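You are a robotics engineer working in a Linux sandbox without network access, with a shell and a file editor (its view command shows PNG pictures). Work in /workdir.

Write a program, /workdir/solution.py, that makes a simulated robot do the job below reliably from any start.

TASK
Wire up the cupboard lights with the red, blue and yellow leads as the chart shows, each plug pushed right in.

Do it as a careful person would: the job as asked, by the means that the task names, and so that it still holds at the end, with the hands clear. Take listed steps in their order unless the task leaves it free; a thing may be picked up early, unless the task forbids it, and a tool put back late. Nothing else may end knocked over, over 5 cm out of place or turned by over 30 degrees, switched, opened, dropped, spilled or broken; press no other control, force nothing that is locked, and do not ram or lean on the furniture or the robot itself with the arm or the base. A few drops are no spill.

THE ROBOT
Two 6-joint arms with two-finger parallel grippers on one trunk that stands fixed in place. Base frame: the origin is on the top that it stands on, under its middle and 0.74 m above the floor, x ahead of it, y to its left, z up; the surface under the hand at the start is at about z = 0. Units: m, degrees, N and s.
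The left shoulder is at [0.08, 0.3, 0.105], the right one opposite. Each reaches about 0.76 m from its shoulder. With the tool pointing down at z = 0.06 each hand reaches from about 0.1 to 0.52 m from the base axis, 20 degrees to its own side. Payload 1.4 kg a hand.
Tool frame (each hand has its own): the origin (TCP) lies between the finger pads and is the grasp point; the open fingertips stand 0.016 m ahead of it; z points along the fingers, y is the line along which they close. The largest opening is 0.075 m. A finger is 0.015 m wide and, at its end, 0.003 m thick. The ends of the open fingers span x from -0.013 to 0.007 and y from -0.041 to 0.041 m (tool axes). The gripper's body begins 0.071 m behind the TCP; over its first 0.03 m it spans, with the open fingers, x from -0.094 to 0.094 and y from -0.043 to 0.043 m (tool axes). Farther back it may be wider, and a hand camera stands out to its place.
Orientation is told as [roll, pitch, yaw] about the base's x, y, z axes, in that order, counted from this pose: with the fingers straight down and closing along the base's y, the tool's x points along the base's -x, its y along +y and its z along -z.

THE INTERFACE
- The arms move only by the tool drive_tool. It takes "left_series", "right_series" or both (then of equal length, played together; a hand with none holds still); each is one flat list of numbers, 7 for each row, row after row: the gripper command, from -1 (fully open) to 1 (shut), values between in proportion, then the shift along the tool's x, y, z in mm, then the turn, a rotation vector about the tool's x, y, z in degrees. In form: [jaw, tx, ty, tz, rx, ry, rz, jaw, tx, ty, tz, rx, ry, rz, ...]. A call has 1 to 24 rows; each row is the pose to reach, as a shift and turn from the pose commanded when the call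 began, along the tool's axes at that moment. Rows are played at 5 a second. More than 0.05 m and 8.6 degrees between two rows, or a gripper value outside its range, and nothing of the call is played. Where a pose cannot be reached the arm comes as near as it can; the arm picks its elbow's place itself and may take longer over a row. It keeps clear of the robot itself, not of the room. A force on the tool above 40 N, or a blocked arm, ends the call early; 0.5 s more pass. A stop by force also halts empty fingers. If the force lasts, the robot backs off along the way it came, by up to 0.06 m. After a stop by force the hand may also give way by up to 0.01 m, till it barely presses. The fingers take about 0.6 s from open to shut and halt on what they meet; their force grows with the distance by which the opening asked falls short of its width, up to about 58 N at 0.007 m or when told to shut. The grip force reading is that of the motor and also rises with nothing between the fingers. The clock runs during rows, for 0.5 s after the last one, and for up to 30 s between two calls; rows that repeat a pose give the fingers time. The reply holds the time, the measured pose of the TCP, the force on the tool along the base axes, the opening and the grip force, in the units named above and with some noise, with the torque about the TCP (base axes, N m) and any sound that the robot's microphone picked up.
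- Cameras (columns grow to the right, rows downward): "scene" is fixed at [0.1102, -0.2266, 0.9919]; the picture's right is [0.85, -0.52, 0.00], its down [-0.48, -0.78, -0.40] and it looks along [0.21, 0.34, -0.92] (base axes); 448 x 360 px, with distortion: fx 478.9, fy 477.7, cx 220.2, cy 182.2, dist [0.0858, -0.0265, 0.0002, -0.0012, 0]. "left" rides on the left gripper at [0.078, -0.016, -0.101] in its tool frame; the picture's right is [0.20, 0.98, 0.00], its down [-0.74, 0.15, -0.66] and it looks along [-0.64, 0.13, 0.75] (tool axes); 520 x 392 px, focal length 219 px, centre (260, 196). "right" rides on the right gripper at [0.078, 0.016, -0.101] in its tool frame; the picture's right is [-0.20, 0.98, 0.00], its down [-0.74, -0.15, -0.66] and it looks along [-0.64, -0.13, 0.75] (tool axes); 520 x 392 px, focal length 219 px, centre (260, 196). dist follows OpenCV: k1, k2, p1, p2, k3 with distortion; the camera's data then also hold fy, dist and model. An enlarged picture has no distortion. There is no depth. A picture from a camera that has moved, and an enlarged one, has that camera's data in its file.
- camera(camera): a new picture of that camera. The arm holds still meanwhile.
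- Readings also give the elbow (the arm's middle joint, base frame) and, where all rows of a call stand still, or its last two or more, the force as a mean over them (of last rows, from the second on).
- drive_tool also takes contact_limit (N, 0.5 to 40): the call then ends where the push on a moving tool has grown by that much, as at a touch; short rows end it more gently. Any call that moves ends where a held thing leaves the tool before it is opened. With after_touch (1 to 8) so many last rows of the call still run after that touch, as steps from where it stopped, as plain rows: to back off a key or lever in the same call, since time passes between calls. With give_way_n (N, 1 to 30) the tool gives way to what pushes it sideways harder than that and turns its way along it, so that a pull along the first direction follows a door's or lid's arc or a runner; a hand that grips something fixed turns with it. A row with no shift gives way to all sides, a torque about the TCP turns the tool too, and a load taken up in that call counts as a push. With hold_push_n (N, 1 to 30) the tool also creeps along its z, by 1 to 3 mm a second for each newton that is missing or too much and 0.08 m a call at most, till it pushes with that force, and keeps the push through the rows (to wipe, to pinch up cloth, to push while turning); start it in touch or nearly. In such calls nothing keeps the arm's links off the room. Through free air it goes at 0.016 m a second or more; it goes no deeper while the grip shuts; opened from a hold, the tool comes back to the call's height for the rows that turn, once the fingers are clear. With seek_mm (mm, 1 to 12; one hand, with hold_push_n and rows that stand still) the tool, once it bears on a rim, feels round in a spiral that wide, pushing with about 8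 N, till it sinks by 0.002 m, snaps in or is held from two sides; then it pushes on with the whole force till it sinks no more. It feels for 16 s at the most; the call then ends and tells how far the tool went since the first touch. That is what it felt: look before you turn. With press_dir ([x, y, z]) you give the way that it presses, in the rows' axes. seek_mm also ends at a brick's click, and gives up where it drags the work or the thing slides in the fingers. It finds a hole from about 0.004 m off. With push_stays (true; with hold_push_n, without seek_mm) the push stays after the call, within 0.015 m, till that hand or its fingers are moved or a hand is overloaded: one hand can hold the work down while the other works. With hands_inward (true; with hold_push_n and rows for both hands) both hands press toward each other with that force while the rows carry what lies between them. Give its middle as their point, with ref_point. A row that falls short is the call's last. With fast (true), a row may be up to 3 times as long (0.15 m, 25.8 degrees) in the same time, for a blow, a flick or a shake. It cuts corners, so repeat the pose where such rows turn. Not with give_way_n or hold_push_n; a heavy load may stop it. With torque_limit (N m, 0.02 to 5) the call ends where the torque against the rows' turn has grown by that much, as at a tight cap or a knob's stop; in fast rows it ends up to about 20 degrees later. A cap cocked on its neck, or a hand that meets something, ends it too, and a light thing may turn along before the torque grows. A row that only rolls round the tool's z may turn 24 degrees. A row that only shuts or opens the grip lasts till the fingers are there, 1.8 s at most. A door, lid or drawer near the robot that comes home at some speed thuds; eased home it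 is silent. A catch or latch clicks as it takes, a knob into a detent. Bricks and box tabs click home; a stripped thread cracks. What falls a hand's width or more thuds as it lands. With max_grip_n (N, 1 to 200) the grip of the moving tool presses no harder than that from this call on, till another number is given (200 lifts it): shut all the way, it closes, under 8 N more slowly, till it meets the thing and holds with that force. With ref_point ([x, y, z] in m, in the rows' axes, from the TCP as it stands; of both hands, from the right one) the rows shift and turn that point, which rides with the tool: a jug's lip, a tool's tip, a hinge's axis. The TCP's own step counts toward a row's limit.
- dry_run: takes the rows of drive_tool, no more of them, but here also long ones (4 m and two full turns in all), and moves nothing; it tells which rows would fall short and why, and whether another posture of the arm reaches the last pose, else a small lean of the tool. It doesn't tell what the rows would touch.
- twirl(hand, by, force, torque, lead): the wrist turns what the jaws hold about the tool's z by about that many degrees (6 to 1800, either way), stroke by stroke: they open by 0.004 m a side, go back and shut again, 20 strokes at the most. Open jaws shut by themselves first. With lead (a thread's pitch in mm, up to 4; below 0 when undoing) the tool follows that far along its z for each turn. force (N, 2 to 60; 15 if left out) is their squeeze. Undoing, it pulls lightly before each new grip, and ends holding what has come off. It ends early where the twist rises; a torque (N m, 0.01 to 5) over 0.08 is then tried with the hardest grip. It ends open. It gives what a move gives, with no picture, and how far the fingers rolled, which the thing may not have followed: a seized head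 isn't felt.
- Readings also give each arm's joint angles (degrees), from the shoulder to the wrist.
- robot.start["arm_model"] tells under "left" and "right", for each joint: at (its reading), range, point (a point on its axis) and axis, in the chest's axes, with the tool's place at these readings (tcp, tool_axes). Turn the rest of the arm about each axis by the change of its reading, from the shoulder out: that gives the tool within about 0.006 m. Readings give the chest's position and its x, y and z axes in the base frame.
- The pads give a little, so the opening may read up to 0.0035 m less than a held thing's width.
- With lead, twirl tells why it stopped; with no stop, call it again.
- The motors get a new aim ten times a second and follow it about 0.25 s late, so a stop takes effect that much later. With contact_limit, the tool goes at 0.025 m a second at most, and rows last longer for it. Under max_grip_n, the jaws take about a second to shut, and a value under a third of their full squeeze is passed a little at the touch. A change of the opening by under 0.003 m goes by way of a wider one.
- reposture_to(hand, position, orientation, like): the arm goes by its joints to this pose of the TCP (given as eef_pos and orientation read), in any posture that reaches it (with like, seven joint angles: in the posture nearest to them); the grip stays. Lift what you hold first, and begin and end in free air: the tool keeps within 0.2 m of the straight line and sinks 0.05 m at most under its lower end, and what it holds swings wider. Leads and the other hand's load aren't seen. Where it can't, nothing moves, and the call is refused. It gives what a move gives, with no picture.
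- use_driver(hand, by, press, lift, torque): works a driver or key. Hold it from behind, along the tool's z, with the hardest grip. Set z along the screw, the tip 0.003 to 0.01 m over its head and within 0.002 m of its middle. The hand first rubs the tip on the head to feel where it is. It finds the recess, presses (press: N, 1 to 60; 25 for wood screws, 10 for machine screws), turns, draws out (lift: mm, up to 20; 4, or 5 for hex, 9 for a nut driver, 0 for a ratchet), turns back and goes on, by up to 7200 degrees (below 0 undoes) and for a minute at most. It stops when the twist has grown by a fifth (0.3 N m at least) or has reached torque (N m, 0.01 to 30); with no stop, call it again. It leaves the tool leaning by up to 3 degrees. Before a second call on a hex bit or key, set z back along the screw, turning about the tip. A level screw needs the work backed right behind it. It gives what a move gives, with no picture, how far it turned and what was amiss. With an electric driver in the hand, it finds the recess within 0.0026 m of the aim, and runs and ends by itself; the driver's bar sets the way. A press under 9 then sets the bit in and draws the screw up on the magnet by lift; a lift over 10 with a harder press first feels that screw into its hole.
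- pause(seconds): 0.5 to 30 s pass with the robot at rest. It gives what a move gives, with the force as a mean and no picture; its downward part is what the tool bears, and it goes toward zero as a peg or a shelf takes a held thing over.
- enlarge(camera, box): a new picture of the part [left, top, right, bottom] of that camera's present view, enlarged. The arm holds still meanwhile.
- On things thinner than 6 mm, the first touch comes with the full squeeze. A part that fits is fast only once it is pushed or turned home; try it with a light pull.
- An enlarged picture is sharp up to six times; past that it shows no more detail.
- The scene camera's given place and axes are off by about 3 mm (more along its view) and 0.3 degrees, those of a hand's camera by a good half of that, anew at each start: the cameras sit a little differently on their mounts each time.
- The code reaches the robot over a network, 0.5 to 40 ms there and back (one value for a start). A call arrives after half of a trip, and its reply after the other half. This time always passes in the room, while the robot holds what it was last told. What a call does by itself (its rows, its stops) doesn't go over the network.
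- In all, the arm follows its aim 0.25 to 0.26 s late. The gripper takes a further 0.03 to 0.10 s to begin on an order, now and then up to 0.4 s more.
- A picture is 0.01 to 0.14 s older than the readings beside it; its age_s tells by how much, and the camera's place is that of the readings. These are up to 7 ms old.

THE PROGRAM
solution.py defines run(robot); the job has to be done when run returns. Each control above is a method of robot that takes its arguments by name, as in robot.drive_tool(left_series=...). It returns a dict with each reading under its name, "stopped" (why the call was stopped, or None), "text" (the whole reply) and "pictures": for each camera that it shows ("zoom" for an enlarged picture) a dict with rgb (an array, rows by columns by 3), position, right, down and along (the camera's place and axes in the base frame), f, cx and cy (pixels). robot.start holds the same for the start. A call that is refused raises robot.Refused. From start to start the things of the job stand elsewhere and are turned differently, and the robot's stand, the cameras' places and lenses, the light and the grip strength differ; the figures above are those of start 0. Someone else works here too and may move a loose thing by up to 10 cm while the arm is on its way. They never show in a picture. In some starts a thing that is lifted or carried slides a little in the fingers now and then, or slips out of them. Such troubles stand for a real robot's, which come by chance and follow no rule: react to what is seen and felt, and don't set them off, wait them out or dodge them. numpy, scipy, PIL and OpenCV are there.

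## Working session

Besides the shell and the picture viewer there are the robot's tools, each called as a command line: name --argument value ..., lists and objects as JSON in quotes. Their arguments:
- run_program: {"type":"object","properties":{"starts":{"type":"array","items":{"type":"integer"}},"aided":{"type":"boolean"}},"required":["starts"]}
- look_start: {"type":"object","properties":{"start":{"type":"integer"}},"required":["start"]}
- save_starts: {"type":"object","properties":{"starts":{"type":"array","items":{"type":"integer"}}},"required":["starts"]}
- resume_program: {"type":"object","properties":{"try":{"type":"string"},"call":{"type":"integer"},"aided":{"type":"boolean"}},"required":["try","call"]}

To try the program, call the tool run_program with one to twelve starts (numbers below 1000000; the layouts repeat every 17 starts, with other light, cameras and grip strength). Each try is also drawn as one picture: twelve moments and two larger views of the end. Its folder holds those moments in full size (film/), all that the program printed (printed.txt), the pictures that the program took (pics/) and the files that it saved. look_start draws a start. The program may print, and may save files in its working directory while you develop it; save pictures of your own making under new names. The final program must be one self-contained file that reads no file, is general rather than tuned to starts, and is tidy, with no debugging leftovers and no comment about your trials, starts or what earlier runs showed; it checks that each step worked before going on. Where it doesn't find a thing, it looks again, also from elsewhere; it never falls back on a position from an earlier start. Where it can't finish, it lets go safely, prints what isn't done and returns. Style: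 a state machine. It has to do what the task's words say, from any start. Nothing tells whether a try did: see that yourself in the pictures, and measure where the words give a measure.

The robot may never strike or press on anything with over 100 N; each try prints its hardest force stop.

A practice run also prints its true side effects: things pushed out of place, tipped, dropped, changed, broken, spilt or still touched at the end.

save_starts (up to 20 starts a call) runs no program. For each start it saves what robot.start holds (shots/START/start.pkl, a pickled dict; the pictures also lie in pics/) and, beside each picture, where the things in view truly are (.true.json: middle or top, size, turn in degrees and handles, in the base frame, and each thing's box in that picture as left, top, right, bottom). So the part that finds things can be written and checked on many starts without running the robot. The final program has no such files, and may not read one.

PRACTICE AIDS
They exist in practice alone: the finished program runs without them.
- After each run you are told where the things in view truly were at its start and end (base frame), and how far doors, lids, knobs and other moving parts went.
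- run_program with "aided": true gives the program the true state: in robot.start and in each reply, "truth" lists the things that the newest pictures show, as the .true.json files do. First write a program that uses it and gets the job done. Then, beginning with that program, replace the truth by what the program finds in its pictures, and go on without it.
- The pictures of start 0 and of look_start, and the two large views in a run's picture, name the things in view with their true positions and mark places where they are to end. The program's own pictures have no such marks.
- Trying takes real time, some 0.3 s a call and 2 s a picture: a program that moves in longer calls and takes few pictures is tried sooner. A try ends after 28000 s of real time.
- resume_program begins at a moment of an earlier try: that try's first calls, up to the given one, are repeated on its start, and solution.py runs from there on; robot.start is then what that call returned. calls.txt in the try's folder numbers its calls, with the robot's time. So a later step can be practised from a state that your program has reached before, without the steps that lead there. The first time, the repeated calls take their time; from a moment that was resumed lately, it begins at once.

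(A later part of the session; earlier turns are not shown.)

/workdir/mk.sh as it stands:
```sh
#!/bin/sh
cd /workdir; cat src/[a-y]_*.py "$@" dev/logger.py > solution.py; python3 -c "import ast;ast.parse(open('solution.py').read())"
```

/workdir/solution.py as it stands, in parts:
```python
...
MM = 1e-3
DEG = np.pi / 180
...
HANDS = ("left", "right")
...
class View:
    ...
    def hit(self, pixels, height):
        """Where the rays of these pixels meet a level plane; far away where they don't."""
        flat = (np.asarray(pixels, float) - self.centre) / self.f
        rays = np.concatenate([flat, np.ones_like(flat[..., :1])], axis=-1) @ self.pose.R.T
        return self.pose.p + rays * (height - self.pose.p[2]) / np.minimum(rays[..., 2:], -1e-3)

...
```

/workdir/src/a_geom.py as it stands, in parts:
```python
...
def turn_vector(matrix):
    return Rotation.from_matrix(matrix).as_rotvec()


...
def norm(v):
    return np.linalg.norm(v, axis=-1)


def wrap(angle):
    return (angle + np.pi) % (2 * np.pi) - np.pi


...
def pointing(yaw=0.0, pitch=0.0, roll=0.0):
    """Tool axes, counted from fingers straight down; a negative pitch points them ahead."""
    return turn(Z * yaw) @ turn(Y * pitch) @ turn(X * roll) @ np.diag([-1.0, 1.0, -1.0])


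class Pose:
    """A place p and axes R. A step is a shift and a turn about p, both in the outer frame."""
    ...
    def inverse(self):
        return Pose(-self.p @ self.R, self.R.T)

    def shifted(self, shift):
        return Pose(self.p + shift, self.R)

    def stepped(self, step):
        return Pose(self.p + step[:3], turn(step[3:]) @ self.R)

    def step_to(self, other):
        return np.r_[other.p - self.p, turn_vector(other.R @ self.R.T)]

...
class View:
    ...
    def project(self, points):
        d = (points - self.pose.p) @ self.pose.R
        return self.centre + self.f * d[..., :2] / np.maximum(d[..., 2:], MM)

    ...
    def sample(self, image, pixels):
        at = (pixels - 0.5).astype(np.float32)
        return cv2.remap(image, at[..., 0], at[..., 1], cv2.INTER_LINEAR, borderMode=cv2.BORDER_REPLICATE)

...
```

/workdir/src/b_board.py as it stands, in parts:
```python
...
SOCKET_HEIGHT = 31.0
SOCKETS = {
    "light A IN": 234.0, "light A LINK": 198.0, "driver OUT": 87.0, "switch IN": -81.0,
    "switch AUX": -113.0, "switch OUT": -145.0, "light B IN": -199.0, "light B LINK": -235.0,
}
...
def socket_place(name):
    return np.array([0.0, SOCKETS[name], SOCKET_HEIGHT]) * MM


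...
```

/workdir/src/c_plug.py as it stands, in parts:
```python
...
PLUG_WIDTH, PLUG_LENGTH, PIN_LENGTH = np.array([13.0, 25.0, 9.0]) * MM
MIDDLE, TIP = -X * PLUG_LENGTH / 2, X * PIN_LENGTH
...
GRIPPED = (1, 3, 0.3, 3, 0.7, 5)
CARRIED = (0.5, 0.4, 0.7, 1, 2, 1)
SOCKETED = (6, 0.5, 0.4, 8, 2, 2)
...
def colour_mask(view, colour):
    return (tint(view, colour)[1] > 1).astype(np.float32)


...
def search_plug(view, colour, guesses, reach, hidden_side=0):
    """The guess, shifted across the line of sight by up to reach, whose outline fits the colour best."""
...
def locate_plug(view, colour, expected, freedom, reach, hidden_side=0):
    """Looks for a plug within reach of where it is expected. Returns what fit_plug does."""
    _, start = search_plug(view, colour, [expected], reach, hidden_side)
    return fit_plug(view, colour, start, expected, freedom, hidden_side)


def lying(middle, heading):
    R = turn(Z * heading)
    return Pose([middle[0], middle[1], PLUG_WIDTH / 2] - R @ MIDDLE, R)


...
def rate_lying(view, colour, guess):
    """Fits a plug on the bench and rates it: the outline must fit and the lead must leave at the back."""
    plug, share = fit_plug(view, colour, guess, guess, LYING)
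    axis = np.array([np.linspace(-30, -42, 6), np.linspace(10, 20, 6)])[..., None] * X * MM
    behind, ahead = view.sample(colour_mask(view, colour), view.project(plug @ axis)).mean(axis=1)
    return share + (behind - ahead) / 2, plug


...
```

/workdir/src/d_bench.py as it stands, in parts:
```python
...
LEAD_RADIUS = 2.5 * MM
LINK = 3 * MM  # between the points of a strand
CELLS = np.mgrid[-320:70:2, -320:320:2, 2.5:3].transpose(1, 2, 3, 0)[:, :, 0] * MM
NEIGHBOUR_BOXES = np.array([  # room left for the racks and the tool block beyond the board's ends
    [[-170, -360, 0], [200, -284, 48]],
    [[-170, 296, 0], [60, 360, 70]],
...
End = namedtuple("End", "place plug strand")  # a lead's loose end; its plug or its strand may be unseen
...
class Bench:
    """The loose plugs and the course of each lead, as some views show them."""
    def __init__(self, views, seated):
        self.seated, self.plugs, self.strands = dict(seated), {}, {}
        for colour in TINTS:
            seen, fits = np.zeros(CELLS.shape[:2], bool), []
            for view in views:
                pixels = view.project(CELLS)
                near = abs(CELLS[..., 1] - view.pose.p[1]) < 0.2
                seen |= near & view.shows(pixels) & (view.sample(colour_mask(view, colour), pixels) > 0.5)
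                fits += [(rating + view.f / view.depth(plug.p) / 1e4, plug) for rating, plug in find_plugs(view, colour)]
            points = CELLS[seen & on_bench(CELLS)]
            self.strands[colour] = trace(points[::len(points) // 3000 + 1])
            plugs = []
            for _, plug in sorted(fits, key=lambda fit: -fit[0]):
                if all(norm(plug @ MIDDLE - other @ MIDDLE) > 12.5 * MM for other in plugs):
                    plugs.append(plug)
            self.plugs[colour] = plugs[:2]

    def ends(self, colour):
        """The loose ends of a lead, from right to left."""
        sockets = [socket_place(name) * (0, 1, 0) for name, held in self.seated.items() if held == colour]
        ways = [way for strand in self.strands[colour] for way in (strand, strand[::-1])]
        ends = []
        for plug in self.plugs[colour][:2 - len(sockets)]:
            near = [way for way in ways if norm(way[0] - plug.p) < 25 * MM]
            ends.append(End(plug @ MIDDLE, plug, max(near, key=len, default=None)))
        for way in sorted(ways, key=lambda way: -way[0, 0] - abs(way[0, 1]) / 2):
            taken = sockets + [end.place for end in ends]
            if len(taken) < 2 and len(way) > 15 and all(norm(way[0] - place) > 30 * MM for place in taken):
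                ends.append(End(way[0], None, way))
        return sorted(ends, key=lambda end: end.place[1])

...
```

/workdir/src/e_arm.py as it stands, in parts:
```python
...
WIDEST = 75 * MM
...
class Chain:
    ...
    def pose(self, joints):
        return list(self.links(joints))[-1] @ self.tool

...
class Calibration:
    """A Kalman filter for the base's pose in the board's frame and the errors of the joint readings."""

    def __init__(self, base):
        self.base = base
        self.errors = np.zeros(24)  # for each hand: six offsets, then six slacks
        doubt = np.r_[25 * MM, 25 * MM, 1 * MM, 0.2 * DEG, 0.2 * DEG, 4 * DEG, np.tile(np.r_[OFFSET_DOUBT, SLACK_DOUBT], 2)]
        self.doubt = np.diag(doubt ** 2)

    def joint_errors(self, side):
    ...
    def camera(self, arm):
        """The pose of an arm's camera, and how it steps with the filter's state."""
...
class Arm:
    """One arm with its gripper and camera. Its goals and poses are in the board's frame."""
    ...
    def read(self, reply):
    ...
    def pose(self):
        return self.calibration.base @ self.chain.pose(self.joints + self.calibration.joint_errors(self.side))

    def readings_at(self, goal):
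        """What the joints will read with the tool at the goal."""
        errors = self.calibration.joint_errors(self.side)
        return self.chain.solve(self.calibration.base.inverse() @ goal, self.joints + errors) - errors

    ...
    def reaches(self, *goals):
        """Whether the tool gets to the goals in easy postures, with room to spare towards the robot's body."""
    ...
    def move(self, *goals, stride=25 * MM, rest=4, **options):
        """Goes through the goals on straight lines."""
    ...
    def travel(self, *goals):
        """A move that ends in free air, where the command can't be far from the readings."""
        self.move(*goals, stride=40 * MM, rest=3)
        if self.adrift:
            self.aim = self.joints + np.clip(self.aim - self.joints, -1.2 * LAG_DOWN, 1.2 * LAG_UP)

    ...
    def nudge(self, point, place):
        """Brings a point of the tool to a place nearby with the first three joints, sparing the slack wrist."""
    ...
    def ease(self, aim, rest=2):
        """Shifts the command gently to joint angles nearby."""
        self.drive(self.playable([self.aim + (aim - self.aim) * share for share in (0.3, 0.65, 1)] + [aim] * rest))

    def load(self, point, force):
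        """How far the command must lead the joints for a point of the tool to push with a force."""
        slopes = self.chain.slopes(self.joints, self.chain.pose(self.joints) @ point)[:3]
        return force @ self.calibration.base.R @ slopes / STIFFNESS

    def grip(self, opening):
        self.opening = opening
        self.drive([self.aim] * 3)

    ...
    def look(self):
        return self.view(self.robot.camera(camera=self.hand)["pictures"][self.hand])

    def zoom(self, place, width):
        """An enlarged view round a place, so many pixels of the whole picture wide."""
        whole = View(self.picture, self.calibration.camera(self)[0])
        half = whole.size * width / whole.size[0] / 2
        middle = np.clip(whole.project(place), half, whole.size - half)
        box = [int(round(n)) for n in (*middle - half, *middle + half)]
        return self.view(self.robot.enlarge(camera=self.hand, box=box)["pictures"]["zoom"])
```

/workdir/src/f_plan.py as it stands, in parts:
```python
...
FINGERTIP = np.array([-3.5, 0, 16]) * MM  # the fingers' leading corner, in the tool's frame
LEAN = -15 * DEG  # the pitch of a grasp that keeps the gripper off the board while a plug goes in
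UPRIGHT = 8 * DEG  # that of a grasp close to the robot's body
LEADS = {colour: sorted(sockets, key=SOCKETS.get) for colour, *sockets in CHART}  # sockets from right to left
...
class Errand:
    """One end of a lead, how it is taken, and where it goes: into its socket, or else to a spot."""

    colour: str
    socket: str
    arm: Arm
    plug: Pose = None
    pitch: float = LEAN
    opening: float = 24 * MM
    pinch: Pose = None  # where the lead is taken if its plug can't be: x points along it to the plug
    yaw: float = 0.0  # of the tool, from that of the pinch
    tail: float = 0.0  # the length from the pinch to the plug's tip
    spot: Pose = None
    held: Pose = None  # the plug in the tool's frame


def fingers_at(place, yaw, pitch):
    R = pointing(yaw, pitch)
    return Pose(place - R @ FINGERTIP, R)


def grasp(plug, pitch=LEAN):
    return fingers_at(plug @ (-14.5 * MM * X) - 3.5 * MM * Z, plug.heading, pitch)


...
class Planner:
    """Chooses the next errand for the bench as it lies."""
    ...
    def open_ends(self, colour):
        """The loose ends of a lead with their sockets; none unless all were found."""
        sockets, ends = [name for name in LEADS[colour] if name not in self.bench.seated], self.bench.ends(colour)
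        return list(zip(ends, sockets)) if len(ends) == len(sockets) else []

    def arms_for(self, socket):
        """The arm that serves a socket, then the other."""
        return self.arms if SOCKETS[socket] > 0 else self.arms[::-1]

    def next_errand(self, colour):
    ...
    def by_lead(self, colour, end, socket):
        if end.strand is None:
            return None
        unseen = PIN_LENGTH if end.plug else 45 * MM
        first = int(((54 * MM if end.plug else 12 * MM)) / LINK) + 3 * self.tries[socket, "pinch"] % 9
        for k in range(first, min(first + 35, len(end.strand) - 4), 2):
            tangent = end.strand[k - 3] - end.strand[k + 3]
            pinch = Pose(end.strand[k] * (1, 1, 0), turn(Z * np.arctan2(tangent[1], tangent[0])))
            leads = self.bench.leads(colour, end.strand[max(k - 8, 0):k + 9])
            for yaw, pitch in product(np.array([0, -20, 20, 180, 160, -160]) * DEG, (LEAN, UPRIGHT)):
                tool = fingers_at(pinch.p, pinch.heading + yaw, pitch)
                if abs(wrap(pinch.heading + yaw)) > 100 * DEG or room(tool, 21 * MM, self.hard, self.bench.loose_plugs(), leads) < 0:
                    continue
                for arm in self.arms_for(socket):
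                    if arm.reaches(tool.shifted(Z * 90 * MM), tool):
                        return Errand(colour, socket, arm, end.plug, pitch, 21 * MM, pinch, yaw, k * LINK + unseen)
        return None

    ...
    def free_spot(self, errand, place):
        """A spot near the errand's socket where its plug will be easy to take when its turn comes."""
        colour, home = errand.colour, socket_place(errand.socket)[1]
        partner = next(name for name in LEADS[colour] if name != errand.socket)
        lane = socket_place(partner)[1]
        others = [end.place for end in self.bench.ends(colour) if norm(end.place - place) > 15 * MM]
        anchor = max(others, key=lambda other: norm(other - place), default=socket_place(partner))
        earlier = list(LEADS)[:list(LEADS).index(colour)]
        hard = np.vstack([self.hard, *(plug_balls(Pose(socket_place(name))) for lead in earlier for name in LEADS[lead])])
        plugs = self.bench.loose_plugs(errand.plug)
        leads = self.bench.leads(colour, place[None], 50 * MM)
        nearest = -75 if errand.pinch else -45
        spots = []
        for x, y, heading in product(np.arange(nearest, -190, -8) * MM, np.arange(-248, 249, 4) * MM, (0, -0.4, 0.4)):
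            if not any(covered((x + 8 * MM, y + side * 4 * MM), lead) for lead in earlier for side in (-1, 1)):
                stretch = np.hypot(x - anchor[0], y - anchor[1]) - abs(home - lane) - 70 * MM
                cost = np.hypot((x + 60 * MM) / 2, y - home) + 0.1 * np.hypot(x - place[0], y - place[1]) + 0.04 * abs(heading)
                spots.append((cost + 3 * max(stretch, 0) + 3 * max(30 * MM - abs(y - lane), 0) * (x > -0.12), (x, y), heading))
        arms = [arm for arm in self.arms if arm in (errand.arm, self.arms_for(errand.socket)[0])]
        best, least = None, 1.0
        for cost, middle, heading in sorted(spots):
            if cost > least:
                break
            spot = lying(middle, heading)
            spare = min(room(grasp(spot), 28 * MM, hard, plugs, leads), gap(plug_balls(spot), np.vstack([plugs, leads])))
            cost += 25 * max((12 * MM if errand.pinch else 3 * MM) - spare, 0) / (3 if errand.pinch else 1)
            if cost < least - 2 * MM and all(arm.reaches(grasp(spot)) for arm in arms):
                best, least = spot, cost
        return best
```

View /workdir/v/g.png

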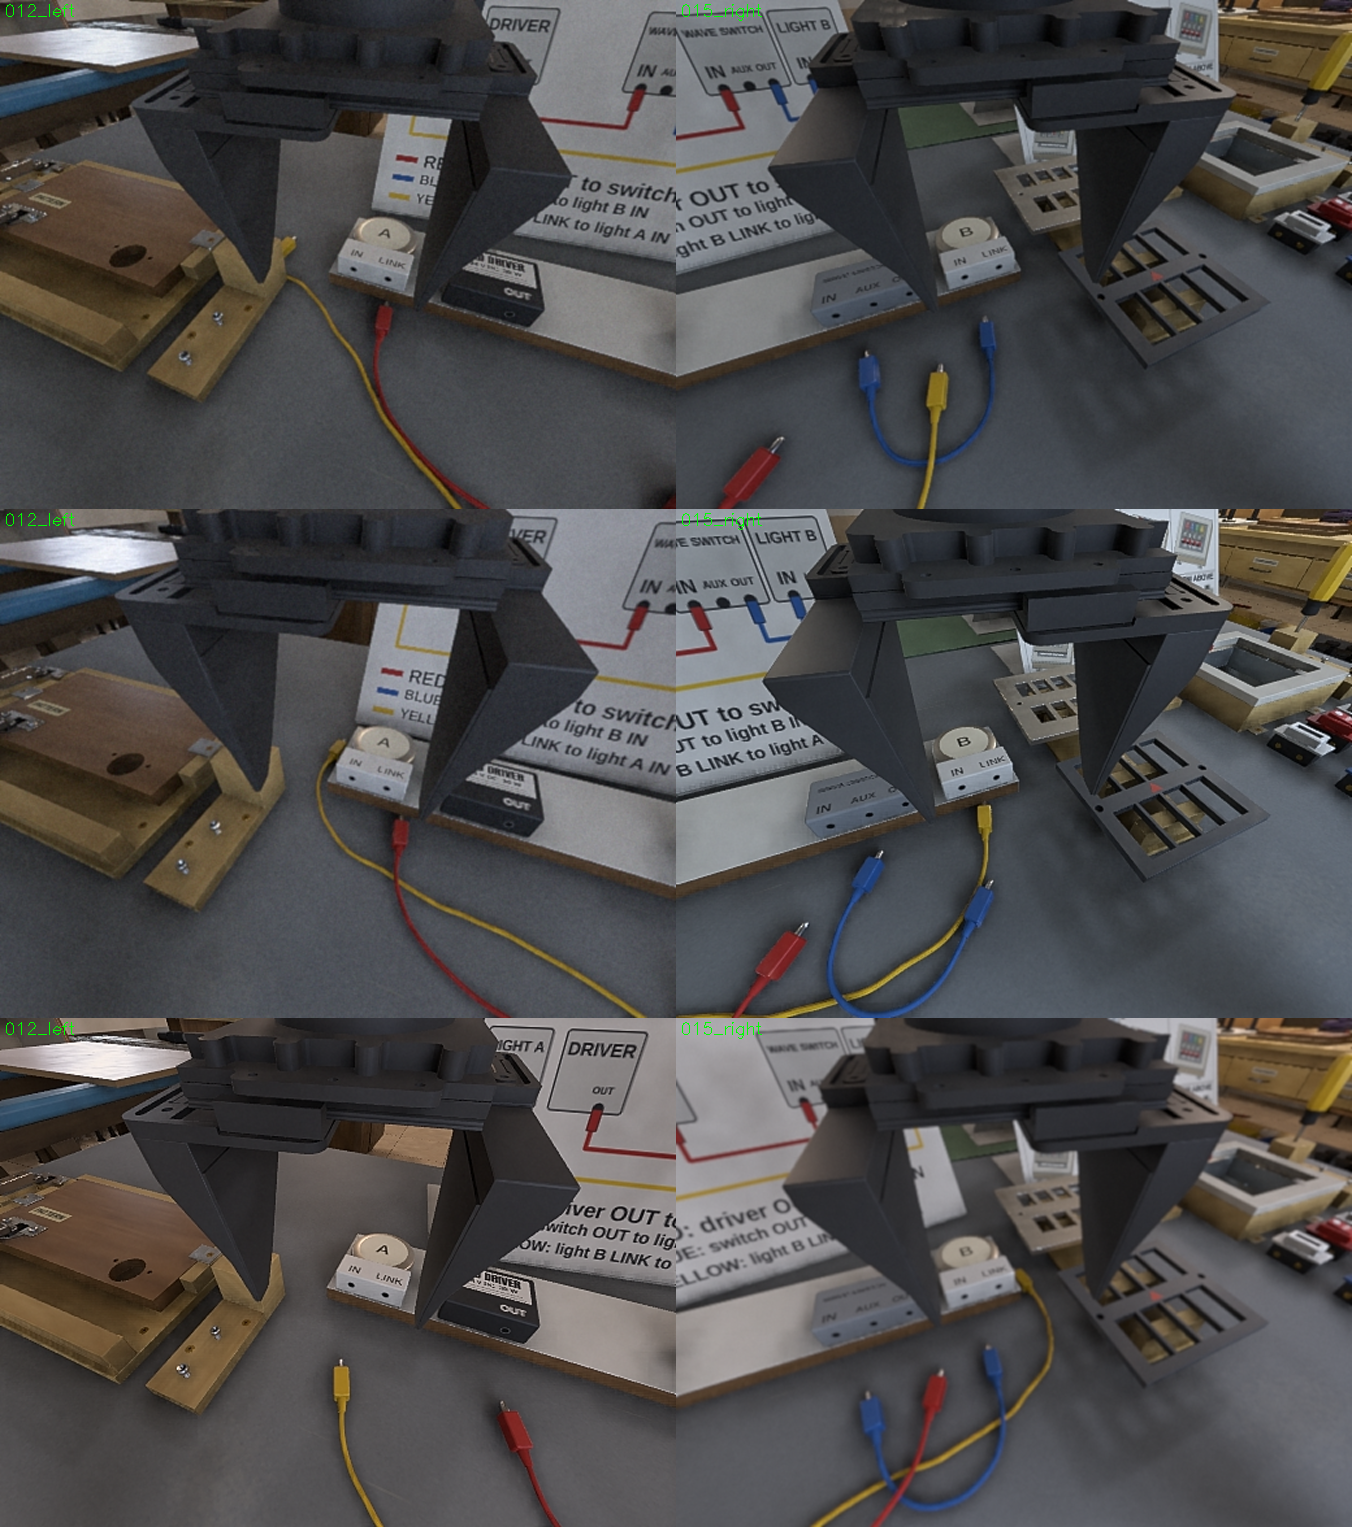

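```bash
cd /workdir; python3 - <<'E'
p='src/d_bench.py'; s=open(p).read()
old=s[s.index("    [[-170, -360, 0]"):s.index("]) * MM\nEnd")]
s=s.replace(old,'''    [[-170, -360, 0], [200, -287, 46]],
    [[-170, 300, 0], [60, 360, 30]],
    [[-75, 304, 0], [5, 360, 80]],
    [[-70, 309, 0], [0, 360, 190]],
''')
s=s.replace('''                    plugs.append(plug)
            self.plugs[colour] = plugs[:2]
''','''                    plugs.append(plug)
            self.plugs[colour] = [self.facing_out(plug, colour) for plug in plugs[:2]]

    def ways(self, colour, plug=None):
        """A lead's strands, each from either end; with a plug, those that begin on it."""
        ways = [way for strand in self.strands[colour] for way in (strand, strand[::-1])]
        return [way for way in ways if plug is None or norm(way[0] - plug @ MIDDLE) < 25 * MM]

    def facing_out(self, plug, colour):
        """The plug, turned round if its lead seems to leave at its front."""
        ways = [way for way in self.ways(colour, plug) if len(way) > 20]
        backward = ways and all((plug.inverse() @ way[16])[0] > 5 * MM for way in ways)
        return lying(plug @ MIDDLE, plug.heading + np.pi) if backward else plug
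''')
old=s[s.index("        ways = [way for strand in self.strands[colour] for way in (strand, strand[::-1])]\n        ends = []"):s.index("            taken = sockets +")]
s=s.replace(old,'''        ends = [End(plug @ MIDDLE, plug, max(self.ways(colour, plug), key=len, default=None))
                for plug in self.plugs[colour][:2 - len(sockets)]]
        for way in sorted(self.ways(colour), key=lambda way: -way[0, 0] - abs(way[0, 1]) / 2):
''')
open(p,'w').write(s)

p='src/f_plan.py'; s=open(p).read()
s=s.replace("min(first + 35, len(end.strand) - 4)","min(first + 50, len(end.strand) - 4)")
s=s.replace('''    held: Pose = None  # the plug in the tool's frame
''','''    held: Pose = None  # the plug in the tool's frame, while it is in the fingers

    def laid_at(self, spot):
        """The tool's pose as it leaves the end at a spot."""
        if self.pinch is None:
            return grasp(spot, self.pitch)
        place = (spot @ (TIP - X * self.tail)) * (1, 1, 0) + 3 * MM * Z
        return fingers_at(place, np.clip(wrap(spot.heading + self.yaw), -60 * DEG, 60 * DEG), UPRIGHT)
''')
s=s.replace("        arms = [arm for arm in self.arms if arm in (errand.arm, self.arms_for(errand.socket)[0])]\n        best, least = None, 1.0\n","        server, best, least = self.arms_for(errand.socket)[0], None, 1.0\n")
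s=s.replace("all(arm.reaches(grasp(spot)) for arm in arms):","errand.arm.reaches(errand.laid_at(spot)) and server.reaches(grasp(spot)):")
open(p,'w').write(s)

p='src/e_arm.py'; s=open(p).read()
s=s.replace('''    def __init__(self, base):
        self.base = base
''','''    def __init__(self, base):
        self.reset(base)

    def reset(self, base):
        self.base = base
''')
open(p,'w').write(s)
E
cat > src/g_job.py <<'E'


# ---------------------------------------------------------------- the job

BOARD_AHEAD = Pose([-0.38, -0.06, 0])  # the search for the board begins at arm's length ahead of the base
LOOKOUTS = (  # for the left hand, mirrored for the right: x, y, z in mm, then yaw and pitch in degrees
    (-110, 160, 160, 0, -8),
    (-190, 130, 150, -10, 0),
    (-80, 240, 160, 0, -10),
    (-120, 95, 150, 0, -8),
)
PARKING = (-90, 245, 160, 0, -10)
CARRYING_HEIGHT = 50 * MM
SURVEYS, MISHAPS = 50, 25  # at the most


class State(Enum):
    FIND_BOARD = auto()
    SURVEY = auto()
    PLAN = auto()
    TAKE_LEAD = auto()
    LAY_LEAD = auto()
    TAKE_PLUG = auto()
    LAY_PLUG = auto()
    CARRY = auto()
    AIM = auto()
    PUSH = auto()
    LET_GO = auto()
    TAKE_IN_SOCKET = auto()
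    INSPECT = auto()
    RECOVER = auto()
    FINISH = auto()
    DONE = auto()


def station(arm, x, y, z, yaw, pitch):
    return Pose(np.array([x, y * arm.outward, z]) * MM, pointing(yaw * arm.outward * DEG, pitch * DEG))


def lead_of(socket):
    return next(colour for colour, sockets in LEADS.items() if socket in sockets)


class Job:
    """The state machine: each state is a method that returns the next state."""

    def __init__(self, robot):
        self.robot = robot
        self.calibration = Calibration(BOARD_AHEAD)
        self.arms = [Arm(robot, hand, self.calibration) for hand in HANDS]
        self.sighted = set()  # the arms whose cameras have had a good view of the board
        self.seated = {}  # socket: colour
        self.tries = Counter()
        self.planner = self.errand = None

    def run(self):
        state = State.FIND_BOARD
        while state is not State.DONE:
            self.tries[state] += 1
            try:
                state = getattr(self, state.name.lower())()
            except (Hindered, self.robot.Refused):
                state = State.RECOVER if self.tries[State.RECOVER] < MISHAPS else State.FINISH

    @property
    def colour(self):
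        """The first lead that isn't plugged in at both ends."""
        return next((colour for colour, sockets in LEADS.items() if not set(sockets) <= set(self.seated)), None)

    # ---- looking

    def find_board(self):
        pictures = [arm.picture for arm in self.arms]
        for lookout in LOOKOUTS:
            for shift in product((0, 70 * MM, -70 * MM), repeat=2):
                self.calibration.reset(BOARD_AHEAD.shifted([*shift, 0]))
                if max([arm.view(picture).marks for arm, picture in zip(self.arms, pictures)]) >= 7:
                    return State.SURVEY
            self.calibration.reset(BOARD_AHEAD)
            for arm in self.arms:
                arm.travel(station(arm, *lookout))
            pictures = [self.robot.camera(camera=hand)["pictures"][hand] for hand in HANDS]
        print("The board was not found.")
        return State.FINISH

    def survey(self):
        """Looks at the bench from one lookout after another, till the next lead's plugs are found."""
        if self.colour is None:
            return State.INSPECT
        if self.tries[State.SURVEY] > SURVEYS:
            return State.FINISH
        self.errand, views, stuck = None, [], self.tries["stuck"]
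        for lookout in np.add(LOOKOUTS, (-12 * stuck, -10 * stuck, -5 * stuck, 0, 0)):
            for arm in self.arms:
                arm.opening = WIDEST
                arm.travel(station(arm, *lookout))
                view = arm.look()
                if view.marks >= 6:
                    self.sighted.add(arm)
                views += [view] if arm in self.sighted else []
            self.planner = Planner(self.arms, Bench(views, self.seated), self.tries)
            ends = self.planner.open_ends(self.colour)
            if len(self.sighted) == 2 and ends and all(end.plug for end, _ in ends) and not stuck:
                break
        return State.PLAN

    def plan(self):
        self.errand = self.planner.next_errand(self.colour) if len(self.sighted) == 2 else None
        if self.errand is None:
            self.tries["stuck"] += 1
            for socket in LEADS[self.colour]:
                self.tries[socket, "grasp"] = 0
            return State.SURVEY if self.tries["stuck"] < 4 else State.FINISH
        self.tries["stuck"] = 0
        self.make_way(self.errand.arm)
        self.errand.arm.opening = self.errand.opening
        return State.TAKE_LEAD if self.errand.pinch else State.TAKE_PLUG

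    def make_way(self, arm):
        """Parks the other arm, and brings this one to where it can turn freely."""
        for each, place in ((self.arms[1 - arm.side], PARKING), (arm, LOOKOUTS[0])):
            if norm(each.pose.p - station(each, *place).p) > 15 * MM:
                each.travel(station(each, *place))

    # ---- shifting an end by its lead

    def take_lead(self):
        errand, arm = self.errand, self.errand.arm
        self.tries[errand.socket, "pinch"] += 1
        pinch = errand.pinch
        for height in np.array([90, 40, 12, -1.5]) * MM:
            arm.move(fingers_at(pinch.p + Z * height, pinch.heading + errand.yaw, errand.pitch))
            if 0 < height < 50 * MM:
                pinch = follow_lead(arm.look(), errand.colour, pinch)
                if pinch is None:
                    return State.RECOVER
        arm.grip(LEAD_GRIP)
        return State.LAY_LEAD if LEAD_GRIP + 0.8 * MM < arm.gap < 9 * MM else State.RECOVER

    def lay_lead(self):
        """Lifts the lead till its plug hangs, and lowers it backward so that the plug lies down facing the board."""
        errand, arm = self.errand, self.errand.arm
        self.count_shift()
        last, start = errand.laid_at(errand.spot), arm.pose @ FINGERTIP
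        yaw, tip = wrap(last.heading + np.pi), errand.spot @ TIP * (1, 1, 0)
        top = min(errand.tail + 25 * MM, 145 * MM)
        path = [fingers_at(start + Z * top, errand.pinch.heading + errand.yaw, LEAN), fingers_at(tip + Z * top, yaw, LEAN)]
        for angle in np.array([75, 55, 35, 15]) * DEG:
            place = tip + errand.spot.R @ (-X * errand.tail * np.cos(angle)) + Z * min(errand.tail, top) * np.sin(angle) ** 1.5
            path.append(fingers_at(place, yaw, UPRIGHT + (LEAN - UPRIGHT) * np.sin(angle)))
        arm.move(*path, last, stride=14 * MM)
        self.open_and_rise(14 * MM)
        return State.SURVEY

    def count_shift(self):
        self.tries[self.errand.socket, "shift"] += 1
        self.tries[self.errand.socket, "grasp"] = 0

    # ---- handling a plug

    def take_plug(self):
        errand, arm = self.errand, self.errand.arm
        self.tries[errand.socket, "grasp"] += 0.7
        plug = errand.plug
        arm.travel(grasp(plug, errand.pitch).shifted(Z * 90 * MM))
        for height in np.array([42, 14, 0]) * MM:
            arm.move(grasp(plug, errand.pitch).shifted(Z * height))
            plug = follow_plug(arm.look(), errand.colour, plug)
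            if plug is None:
                return State.RECOVER
        for _ in range(3):
            goal = grasp(plug, errand.pitch) @ FINGERTIP
            if np.all(abs((goal - arm.pose @ FINGERTIP) @ plug.R) < np.array([2, 2.5, 1.3]) * MM):
                break
            arm.nudge(FINGERTIP, goal)
            plug = follow_plug(arm.look(), errand.colour, plug) or plug
        if not self.close_on(plug):
            return State.RECOVER
        self.tries[errand.socket, "grasp"] = 0
        return State.LAY_PLUG if errand.spot else State.CARRY

    def close_on(self, plug):
        """Grips a plug. Returns whether its body is squarely between the fingers."""
        errand, arm = self.errand, self.errand.arm
        errand.held = arm.pose.inverse() @ plug
        arm.grip(0)
        if abs(arm.gap - 12 * MM) < 1.8 * MM and self.measure_hold(GRIPPED)[0] > 0.5:
            return True
        errand.held = None
        return False

    def measure_hold(self, freedom):
        """Finds the plug in the fingers. Returns how well it fits and how it has stepped."""
        errand, arm = self.errand, self.errand.arm
        view = arm.zoom(arm.pose @ errand.held @ MIDDLE, 110)
        expected = arm.pose @ errand.held
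        plug, share = locate_plug(view, errand.colour, expected, freedom, 6 * MM, -arm.outward)
        errand.held = arm.pose.inverse() @ plug
        return share, expected.step_to(plug)

    def hold_is_true(self):
        share, step = self.measure_hold(CARRIED)
        return share > 0.5 and norm(step[:3]) < 1.5 * MM and norm(step[3:]) < 4 * DEG

    def lay_plug(self):
        errand, arm = self.errand, self.errand.arm
        last, here = errand.laid_at(errand.spot), arm.pose
        lifted = last.shifted(Z * (CARRYING_HEIGHT - PLUG_WIDTH / 2))
        arm.move(Pose([*here.p[:2], lifted.p[2]], here.R), lifted, last.shifted(Z * 14 * MM), stride=18 * MM)
        arm.look()
        arm.move(last.shifted(Z * 0.5 * MM))
        self.count_shift()
        self.open_and_rise(24 * MM)
        return State.SURVEY

    def open_and_rise(self, opening, height=90 * MM):
        arm, self.errand.held = self.errand.arm, None
        arm.grip(opening)
        arm.travel(arm.pose.shifted(Z * 25 * MM), arm.pose.shifted(Z * (height - arm.pose.p[2] + 16 * MM)))

    def tip_at(self, depth, rise=0.0):
        """The tool's pose with the held plug in line with its socket and the pin's tip at this depth."""
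        return Pose(socket_place(self.errand.socket) + X * depth + Z * rise - TIP) @ self.errand.held.inverse()

    def carry(self):
        errand, arm = self.errand, self.errand.arm
        plug = arm.pose @ errand.held
        ready = self.tip_at(-38 * MM, CARRYING_HEIGHT - SOCKET_HEIGHT * MM)
        turned = Pose([min(plug.p[0], -45 * MM), plug.p[1], CARRYING_HEIGHT]) @ errand.held.inverse()
        arm.move(arm.pose.shifted(Z * (CARRYING_HEIGHT - plug.p[2])), turned, ready, self.tip_at(-24 * MM, 2 * MM), stride=18 * MM)
        self.tries[errand.socket, "push"] = 0
        return State.AIM

    def aim(self):
        """Leads the pin into the mouth of its socket, with a look after each step."""
        errand, arm = self.errand, self.errand.arm
        arm.look()
        arm.move(self.tip_at(-14 * MM))
        arm.look()
        for depth in np.array([-8, -4, -1, 2]) * MM:
            if depth in (-8 * MM, -1 * MM) and not self.hold_is_true():
                return State.RECOVER
            arm.nudge(errand.held @ TIP, socket_place(errand.socket) + X * depth)
            arm.look()
        return State.PUSH

    def push(self):
        """Pushes along the pin ever harder, keeping the plug straight, till it snaps in."""
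        errand, arm = self.errand, self.errand.arm
        tip, hole, axes = errand.held @ TIP, socket_place(errand.socket), self.tip_at(0).R
        trim = arm.aim - arm.joints
        for count, force in enumerate((2, 5, 8, 11, 14, 17, 20)):
            place = arm.pose @ tip
            straight = arm.readings_at(Pose(place - axes @ tip, axes))
            trim = trim + (0.6 * (straight - arm.joints) if count else 0)
            arm.ease(straight + trim + arm.load(tip, X * force + (hole - place) * (0, 1, 1) / MM), rest=3)
            if "snap" in arm.reply.get("heard", ""):
                return State.LET_GO
            arm.look()
            miss = arm.pose @ tip - hole
            if miss[0] > PIN_LENGTH - 2 * MM:
                return State.LET_GO
            if norm(miss[1:]) > 3 * MM:
                break
        self.tries[errand.socket, "push"] += 1
        if self.tries[errand.socket, "push"] > 1:
            return State.RECOVER
        arm.ease(arm.joints)
        arm.move(self.tip_at(-20 * MM))
        return State.AIM

    def let_go(self):
        errand, arm = self.errand, self.errand.arm
        arm.ease(arm.joints)
        errand.held = None
        arm.grip(24 * MM)
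        arm.move(arm.pose.shifted(Z * 40 * MM - X * 8 * MM))
        return self.check_socket() or self.go_on()

    def go_on(self):
        self.open_and_rise(24 * MM, 110 * MM)
        return State.SURVEY

    def check_socket(self):
        """Looks at the plug in the errand's socket. Returns None if it is right in, else the state that mends it."""
        errand, arm = self.errand, self.errand.arm
        home = Pose(socket_place(errand.socket))
        self.seated.pop(errand.socket, None)
        for shift in ((0, 0, 0), (-15, 0, 15), (5, -10 * arm.outward, 15)):
            if any(shift):
                arm.move(grasp(home).shifted((Z * 40 + shift) * MM))
            arm.look()
            plug, share = locate_plug(arm.zoom(home @ MIDDLE, 110), errand.colour, home, SOCKETED, 8 * MM)
            if share > 0.55 and plug.p[0] > -1.8 * MM:
                self.seated[errand.socket] = errand.colour
                return None
            if share > 0.55 and self.tries[errand.socket, "again"] < 3:
                errand.plug = plug
                return State.TAKE_IN_SOCKET
        return self.go_on()

    def take_in_socket(self):
        """Takes hold of a plug that stands out of its socket."""
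        errand, arm = self.errand, self.errand.arm
        self.tries[errand.socket, "again"] += 1
        for height in (14 * MM, 0):
            arm.move(grasp(errand.plug).shifted(Z * height))
            arm.look()
        self.tries[errand.socket, "push"] = 0
        return State.PUSH if self.close_on(errand.plug) else State.RECOVER

    # ---- ending

    def inspect(self):
        """Checks that no plug has been drawn out since it went in."""
        for socket in sorted(self.seated, key=SOCKETS.get):
            arm, above = self.planner.arms_for(socket)[0], grasp(Pose(socket_place(socket))).shifted(Z * 45 * MM - X * 8 * MM)
            if self.errand.arm is not arm:
                self.open_and_rise(24 * MM, 110 * MM)
                self.make_way(arm)
            self.errand = Errand(lead_of(socket), socket, arm)
            arm.opening = 24 * MM
            arm.travel(above)
            if mending := self.check_socket():
                return mending
        return State.FINISH

    def recover(self):
        """After a mishap: puts down a plug that is still held, or else lets go where the hand is."""
        errand = self.errand
        if errand is None:
            return State.SURVEY if self.sighted else State.FIND_BOARD
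        arm, held, errand.held = errand.arm, errand.held, None
        if held and arm.gap > 3 * MM:
            arm.ease(arm.joints)
            if arm.pose.p[2] > 30 * MM and (arm.pose @ held).p[0] > -30 * MM:
                arm.move(arm.pose.shifted(-X * 30 * MM))
            errand.spot = errand.spot or self.planner.free_spot(errand, errand.plug @ MIDDLE)
            if errand.spot:
                return State.LAY_PLUG
        self.open_and_rise(errand.opening, max(90 * MM, arm.pose.p[2]))
        return State.SURVEY

    def finish(self):
        for arm in self.arms:
            try:
                arm.grip(max(arm.opening, 24 * MM))
                arm.travel(Pose([*arm.pose.p[:2], max(arm.pose.p[2], 120 * MM)], arm.pose.R), station(arm, *PARKING))
            except (Hindered, self.robot.Refused):
                print(f"The {arm.hand} arm could not be parked.")
        missing = [f"{colour} lead in {socket}" for colour, sockets in LEADS.items() for socket in sockets if socket not in self.seated]
        print("Not done: " + ", ".join(missing) if missing else "All six plugs are pushed right in.")
        return State.DONE


def run(robot):
    Job(robot).run()
E
cat >> src/d_bench.py <<'E'


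def follow_plug(view, colour, plug):
    """A lying plug as a nearer view shows it; None if it is no longer there."""
    guesses = [lying(plug @ MIDDLE, plug.heading + swing * DEG) for swing in (0, -8, 8)]
    _, guess = search_plug(view, colour, guesses, 10 * MM)
    rating, found = rate_lying(view, colour, lying(view.hit(view.project(guess @ MIDDLE), PLUG_WIDTH / 2), guess.heading))
    step = plug.step_to(found)
    return found if rating > 0.75 and norm(step[:3]) < 10 * MM and norm(step[3:]) < 15 * DEG else None


def follow_lead(view, colour, pinch):
    """A place on a lead, shifted across it to where a nearer view shows it; None if it is no longer there."""
    across = np.arange(-12, 12.1, 0.5) * MM
    points = np.stack(np.broadcast_arrays(np.arange(-8, 9)[:, None] * MM, across, LEAD_RADIUS), axis=-1)
    cover = view.sample(colour_mask(view, colour), view.project(pinch @ points)).mean(axis=0)
    if cover.max() < 0.5:
        return None
    return pinch.shifted(pinch.R @ Y * np.average(across, weights=cover ** 4))
E
sed -i 's/^LINK = 3 \* MM  # between the points of a strand/LEAD_GRIP = 1.5 * MM  # the opening asked for on a lead\nLINK = 3 * MM  # between the points of a strand/' src/d_bench.py
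cat > dev/logger.py <<'E'


import pickle as _pickle, traceback as _tb
np.set_printoptions(precision=1, suppress=True, linewidth=220)
LOG, NOTES, TRACE = [], [], []
def _t(*a): TRACE.append(' '.join(str(x) for x in (len(LOG) - 1, *a)))
def _pp(p): return '%s h%.0f' % (p.p / MM, p.heading / DEG) if p is not None else None
class _Logged:
    def __init__(s, robot):
        s._r = robot; s.start = robot.start; s.Refused = robot.Refused; LOG.append(('start', {}, robot.start))
    def __getattr__(s, name):
        f = getattr(s._r, name)
        def call(**k):
            try: o = f(**k)
            except s.Refused as e: _t('REFUSED', name, e); LOG.append((name, k, dict(refused=str(e)))); raise
            LOG.append((name, k, dict(o, pictures={n: {a: b for a, b in p.items() if a != 'rgb'} for n, p in o.get('pictures', {}).items()})))
            if name == 'dry_run' and 'short' in o['text']: _t('    dry', o['text'][:130])
            return o
        return call
def _wrap(owner, name, after):
    f = getattr(owner, name) if owner else globals()[name]
    def g(*a, **k):
        try: r = f(*a, **k)
        except Hindered: after('HINDERED', *a); raise
        after(r, *a); return r
    setattr(owner, name, g) if owner else globals().__setitem__(name, g)
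def _tool(a):
    p = a.pose; return '%s %s %s' % (a.hand[0], (p @ FINGERTIP) / MM, Rotation.from_matrix(p.R @ np.diag([-1., 1, -1])).as_euler('xyz', degrees=True))
JOB = []
def _tip(a):
    e = JOB[0].errand if JOB else None
    if e and e.held and e.arm is a and not e.spot:
        p = a.pose @ e.held; return 'tip %s %s' % ((p @ TIP - socket_place(e.socket)) / MM, turn_vector(p.R) / DEG)
    return ''
def _drove(r, a, *_):
    _t('    drive', _tool(a), 'F', a.force, 'lag', (a.aim - a.joints) / DEG, 'gap %.1f' % (a.gap / MM), a.reply.get('heard', ''), a.reply['stopped'] or '', 'SHORT ' + a.reply['text'][:200] if 'out of reach' in a.reply['text'] else '')
def _viewed(v, a, *_):
    NOTES.append(dict(call=len(LOG) - 1, hand=a.hand, pose=(v.pose.p, v.pose.R), base=(a.calibration.base.p, a.calibration.base.R)))
    _t('    view', v.marks, _tool(a), _tip(a))
def _located(r, v, c, exp, *_):
    NOTES[-1].update(plug=(r[0].p, r[0].R), colour=c); s = exp.step_to(r[0])
    _t('    locate', _pp(r[0]), 'share %.2f' % r[1], 'step', s[:3] / MM, s[3:] / DEG)
def _followed(r, v, c, p):
    if r: NOTES[-1].update(plug=(r.p, r.R), colour=c)
    _t('    follow', _pp(r))
def _planned(e, P, c):
    B = P.bench; NOTES.append(dict(call=len(LOG) - 1, seated=dict(B.seated), errand=e and dict(spot=e.spot and (e.spot.p, e.spot.R), src=(e.pinch or e.plug).p)))
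    _t('    plugs', {k: [_pp(p) for p in v] for k, v in B.plugs.items()})
    _t('  ERRAND', e and '%s %s %s plug %s open %.0f pitch %.0f pinch %s yaw %.0f tail %.0f spot %s' % (e.colour, e.socket, e.arm.hand, _pp(e.plug), e.opening / MM, e.pitch / DEG, _pp(e.pinch), e.yaw / DEG, e.tail / MM, _pp(e.spot)))
_wrap(Arm, 'drive', _drove); _wrap(Arm, 'view', _viewed); _wrap(None, 'locate_plug', _located)
_wrap(None, 'follow_plug', _followed); _wrap(None, 'follow_lead', lambda r, *a: _t('    lead', _pp(r))); _wrap(Planner, 'next_errand', _planned)
_wrap(Job, '__init__', lambda r, j, *a: JOB.append(j))
for _s in State:
    if _s is not State.DONE: _wrap(Job, _s.name.lower(), lambda r, j, n=_s.name: _t('STATE', n, '->', getattr(r, 'name', r)))
_run = run
def run(robot):
    try: _run(_Logged(robot))
    except Exception: print(_tb.format_exc())
    finally:
        _pickle.dump(LOG, open('log.pkl', 'wb')); _pickle.dump(NOTES, open('notes.pkl', 'wb')); open('trace.txt', 'w').write('\n'.join(TRACE) + '\n')
E
./mk.sh; python3 dev/tplan.py
cat > /tmp/t.py <<'E'
exec(open('/workdir/dev/lib.py').read())
for s in range(17):
    class Rb: start=pickle.load(open('shots/%d/start.pkl'%s,'rb'))
    j=Job(Rb); t=time.time(); print(s,[a.view(a.picture).marks for a in j.arms],j.calibration.base.p/MM,'%.1f'%(time.time()-t))
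E
python3 /tmp/t.py
```

```text
0 bR32>(-53,-160,22) rRpinch63/0/21>(-155,-28,0) rL32 rR32 bR32 bR32 yR32 yL32 0.7s 37
1 bR32>(-61,-116,0) rL32 rR32 bR32 bR32 yL32 NONE yellow 0.2s 28
2 bR32>(-61,-144,0) rL32 rR32 bR32 bR32 yRpinch81/20/21>(-75,-236,0) yL32 yR32 0.2s 15
3 bR32>(-45,-116,0) bR32>(-45,-160,0) rL32 rR32 bR32 bR32 yR32 yL21 0.2s 31
4 bR32>(-61,-144,0) rL32 rR32 yR32>(-61,-236,0) bRpinch63/20/21>(-75,-196,0) bR32 bR32 yR32 NONE yellow 0.3s 18
5 bR32>(-45,-116,0) bL32>(-165,-60,0) rL32 rR24 bR32 bR32 yR32 yL32 3.4s 19
6 bR32>(-61,-144,0) rL32 rR32 bR32 bR32 yRpinch123/-20/21>(-75,-236,0) yL32 yR32 0.2s 15
7 bR32>(-85,-120,0) rL32 rR24 bR32 bR32 yLpinch63/0/21>(-75,236,0) yR32 yL32 0.3s 48
8 bR32>(-45,-140,0) rR32U>(-61,-44,0) rL32 rR32 yR32>(-61,-236,0) bR32 bR32 yLpinch56/0/21>(-75,232,0) yL32 yR32 0.4s 28
9 bRpinch63/0/21>(-179,-164,0) rR32 rL32 bR32 bR32 yL32 NONE yellow 0.4s 26
10 bR32>(-69,-156,0) rL32 rR32 bR32 bR32 yRpinch93/0/21>(-147,-236,0) yL32 yR32 0.3s 31
11 bR32>(-61,-144,0) rRpinch69/0/21>(-139,-28,0) rLpinch81/-20/21>(-75,88,0) rL32 rR32 bR32 bR24 yRpinch93/0/21>(-123,-236,0) yL32 yR32 0.4s 48
12 bR32>(-61,-144,0) rL32 rR32 yR32>(-61,-236,0) bR32 bR32 yLpinch69/0/21>(-75,236,0) yR32 yL32 0.3s 19
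13 bR32>(-61,-144,0) rL32 rR32 yR32>(-61,-236,0) bR32 bR32 yLpinch105/20/21>(-75,224,0) yL32 yR32 0.3s 25
14 bR32>(-61,-144,0) rL32 rR32 bR32 bR32 yRpinch116/20/21>(-74,-235,-22) yL32 yR32 0.2s 17
15 bR32>(-61,-144,0) rR32U>(-61,-80,0) rL32 rR32 bR32 bR32 yRpinch123/-20/21>(-75,-236,0) yL32 yR32 0.3s 18
16 bR32>(-45,-132,0) rL32 rR32 bR32 bR32 yL32 yR32 0.2s 24
0 [np.int64(10), np.int64(5)] [-374.59  -60.35   -0.03] 0.2
1 [np.int64(9), np.int64(6)] [-373.23  -61.02   -0.  ] 0.2
2 [np.int64(11), np.int64(6)] [-382.33  -61.81   -0.34] 0.2
3 [np.int64(9), 0] [-367.24  -80.13   -0.05] 0.2
4 [np.int64(10), 0] [-369.22  -63.52    0.05] 0.2
5 [np.int64(11), 0] [-373.43  -74.61   -0.04] 0.2
6 [np.int64(10), np.int64(6)] [-374.23  -56.53   -0.05] 0.2
7 [np.int64(11), 0] [-375.9   -71.07   -0.1 ] 0.2
8 [np.int64(12), 0] [-379.97  -82.89   -0.34] 0.2
9 [np.int64(9), np.int64(6)] [-373.06  -56.55    0.25] 0.2
10 [np.int64(7), 0] [-348.82  -44.49   -0.05] 0.2
11 [np.int64(11), np.int64(6)] [-384.52  -60.31   -0.24] 0.2
12 [np.int64(9), 0] [-350.69  -83.24    0.27] 0.2
13 [np.int64(11), 0] [-392.22  -33.33   -0.04] 0.2
14 [np.int64(11), np.int64(5)] [-374.13  -64.94    0.09] 0.2
15 [np.int64(9), 0] [-373.08  -55.56    0.11] 0.2
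16 [np.int64(11), 0] [-379.75  -46.31   -0.09] 0.2
```

run_program --starts '[14,16]' --aided true

```text
start 14: the program ran to its end; ended at 765 s after 762 calls; force stops 0; side effects: none; picture: runs/012_start14/film.png
truly, at the start (base frame, m): red link lead middle [0.221, 0.145, 0.003]; red plug middle [0.278, 0.257, 0.007], turned -139.0 degrees; red plug middle [0.283, 0.032, 0.007], turned 147.0 degrees; blue link lead middle [0.265, -0.057, 0.003]; blue plug middle [0.335, -0.032, 0.007], turned -165.0 degrees; blue plug middle [0.297, -0.127, 0.007], turned 116.0 degrees; yellow link lead middle [0.182, 0.018, 0.002]; yellow plug middle [0.212, 0.281, 0.007], turned -133.0 degrees; yellow plug middle [0.332, -0.197, 0.007], turned 166.0 degrees; steel face plate middle [0.472, -0.297, 0.04], turned -92.0 degrees; orange cross screwdriver middle [0.341, 0.395, 0.093], turned 0.0 degrees; grid frame middle [0.297, -0.297, 0.04], turned -88.0 degrees; brown fuse carrier middle [0.457, -0.421, 0.016], turned -90.0 degrees; red fuse carrier middle [0.457, -0.465, 0.016], turned -90.0 degrees; brown fuse carrier middle [0.513, -0.465, 0.016], turned -90.0 degrees; wiring chart middle [0.633, 0.073, 0.133], turned -97.0 degrees
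truly, at the end (base frame, m): red link lead middle [0.291, 0.066, 0.026]; red plug middle [0.36, 0.151, 0.032], turned -134.0 degrees; red plug middle [0.361, -0.017, 0.032], turned 152.0 degrees; blue link lead middle [0.289, -0.112, 0.012]; blue plug middle [0.36, -0.082, 0.031], turned 80.0 degrees; blue plug middle [0.312, -0.131, 0.01], turned 77.0 degrees; yellow link lead middle [0.182, 0.018, 0.002]; yellow plug middle [0.212, 0.281, 0.007], turned -133.0 degrees; yellow plug middle [0.332, -0.197, 0.007], turned -79.0 degrees; orange cross screwdriver middle [0.341, 0.395, 0.093], turned 0.0 degrees; hinge screw middle [0.28, 0.395, 0.018], turned 0.0 degrees; hinge screw middle [0.24, 0.395, 0.018], turned 0.0 degrees; grid frame middle [0.297, -0.297, 0.04], turned -88.0 degrees; steel face plate middle [0.472, -0.297, 0.04], turned -92.0 degrees; brown fuse carrier middle [0.457, -0.421, 0.016], turned -90.0 degrees; red fuse carrier middle [0.513, -0.421, 0.016], turned -90.0 degrees
Not done: blue lead in light B IN, yellow lead in light B LINK, yellow lead in light A IN

start 16: the program ran to its end; ended at 452 s after 495 calls; force stops 1, the hardest at 40 N; side effects: none; picture: runs/012_start16/film.png
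truly, at the start (base frame, m): red link lead middle [0.2, 0.012, 0.003]; red plug middle [0.23, 0.134, 0.007], turned -104.0 degrees; red plug middle [0.288, -0.082, 0.007], turned 168.0 degrees; blue link lead middle [0.261, -0.106, 0.003]; blue plug middle [0.297, -0.04, 0.007], turned 5.0 degrees; blue plug middle [0.331, -0.137, 0.007], turned 153.0 degrees; yellow link lead middle [0.174, 0.079, 0.002]; yellow plug middle [0.329, 0.294, 0.007], turned -153.0 degrees; yellow plug middle [0.2, -0.182, 0.007], turned 127.0 degrees; steel face plate middle [0.472, -0.297, 0.04], turned -92.0 degrees; orange cross screwdriver middle [0.341, 0.395, 0.093], turned 0.0 degrees; grid frame middle [0.297, -0.297, 0.04], turned -88.0 degrees; brown fuse carrier middle [0.457, -0.421, 0.016], turned -90.0 degrees; red fuse carrier middle [0.457, -0.465, 0.016], turned -90.0 degrees; wiring chart middle [0.614, 0.129, 0.133], turned -96.0 degrees; white fuse module middle [0.302, -0.528, 0.018], turned -85.0 degrees
truly, at the end (base frame, m): red link lead middle [0.292, 0.066, 0.027]; red plug middle [0.362, 0.151, 0.031], turned -106.0 degrees; red plug middle [0.361, -0.017, 0.032], turned -175.0 degrees; blue link lead middle [0.301, -0.107, 0.029]; blue plug middle [0.361, -0.081, 0.032], turned 151.0 degrees; blue plug middle [0.361, -0.135, 0.032], turned 159.0 degrees; yellow link lead middle [0.255, 0.063, 0.011]; yellow plug middle [0.362, 0.298, 0.031], turned -120.0 degrees; yellow plug middle [0.362, -0.171, 0.032], turned 164.0 degrees; orange cross screwdriver middle [0.341, 0.395, 0.093], turned 0.0 degrees; grid frame middle [0.297, -0.297, 0.04], turned -88.0 degrees; hinge screw middle [0.28, 0.395, 0.018], turned 0.0 degrees; steel face plate middle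 [0.472, -0.297, 0.04], turned -92.0 degrees; brown fuse carrier middle [0.457, -0.421, 0.016], turned -90.0 degrees; red fuse carrier middle [0.513, -0.421, 0.016], turned -90.0 degrees; red fuse carrier middle [0.457, -0.465, 0.016], turned -90.0 degrees
All six plugs are pushed right in.
```

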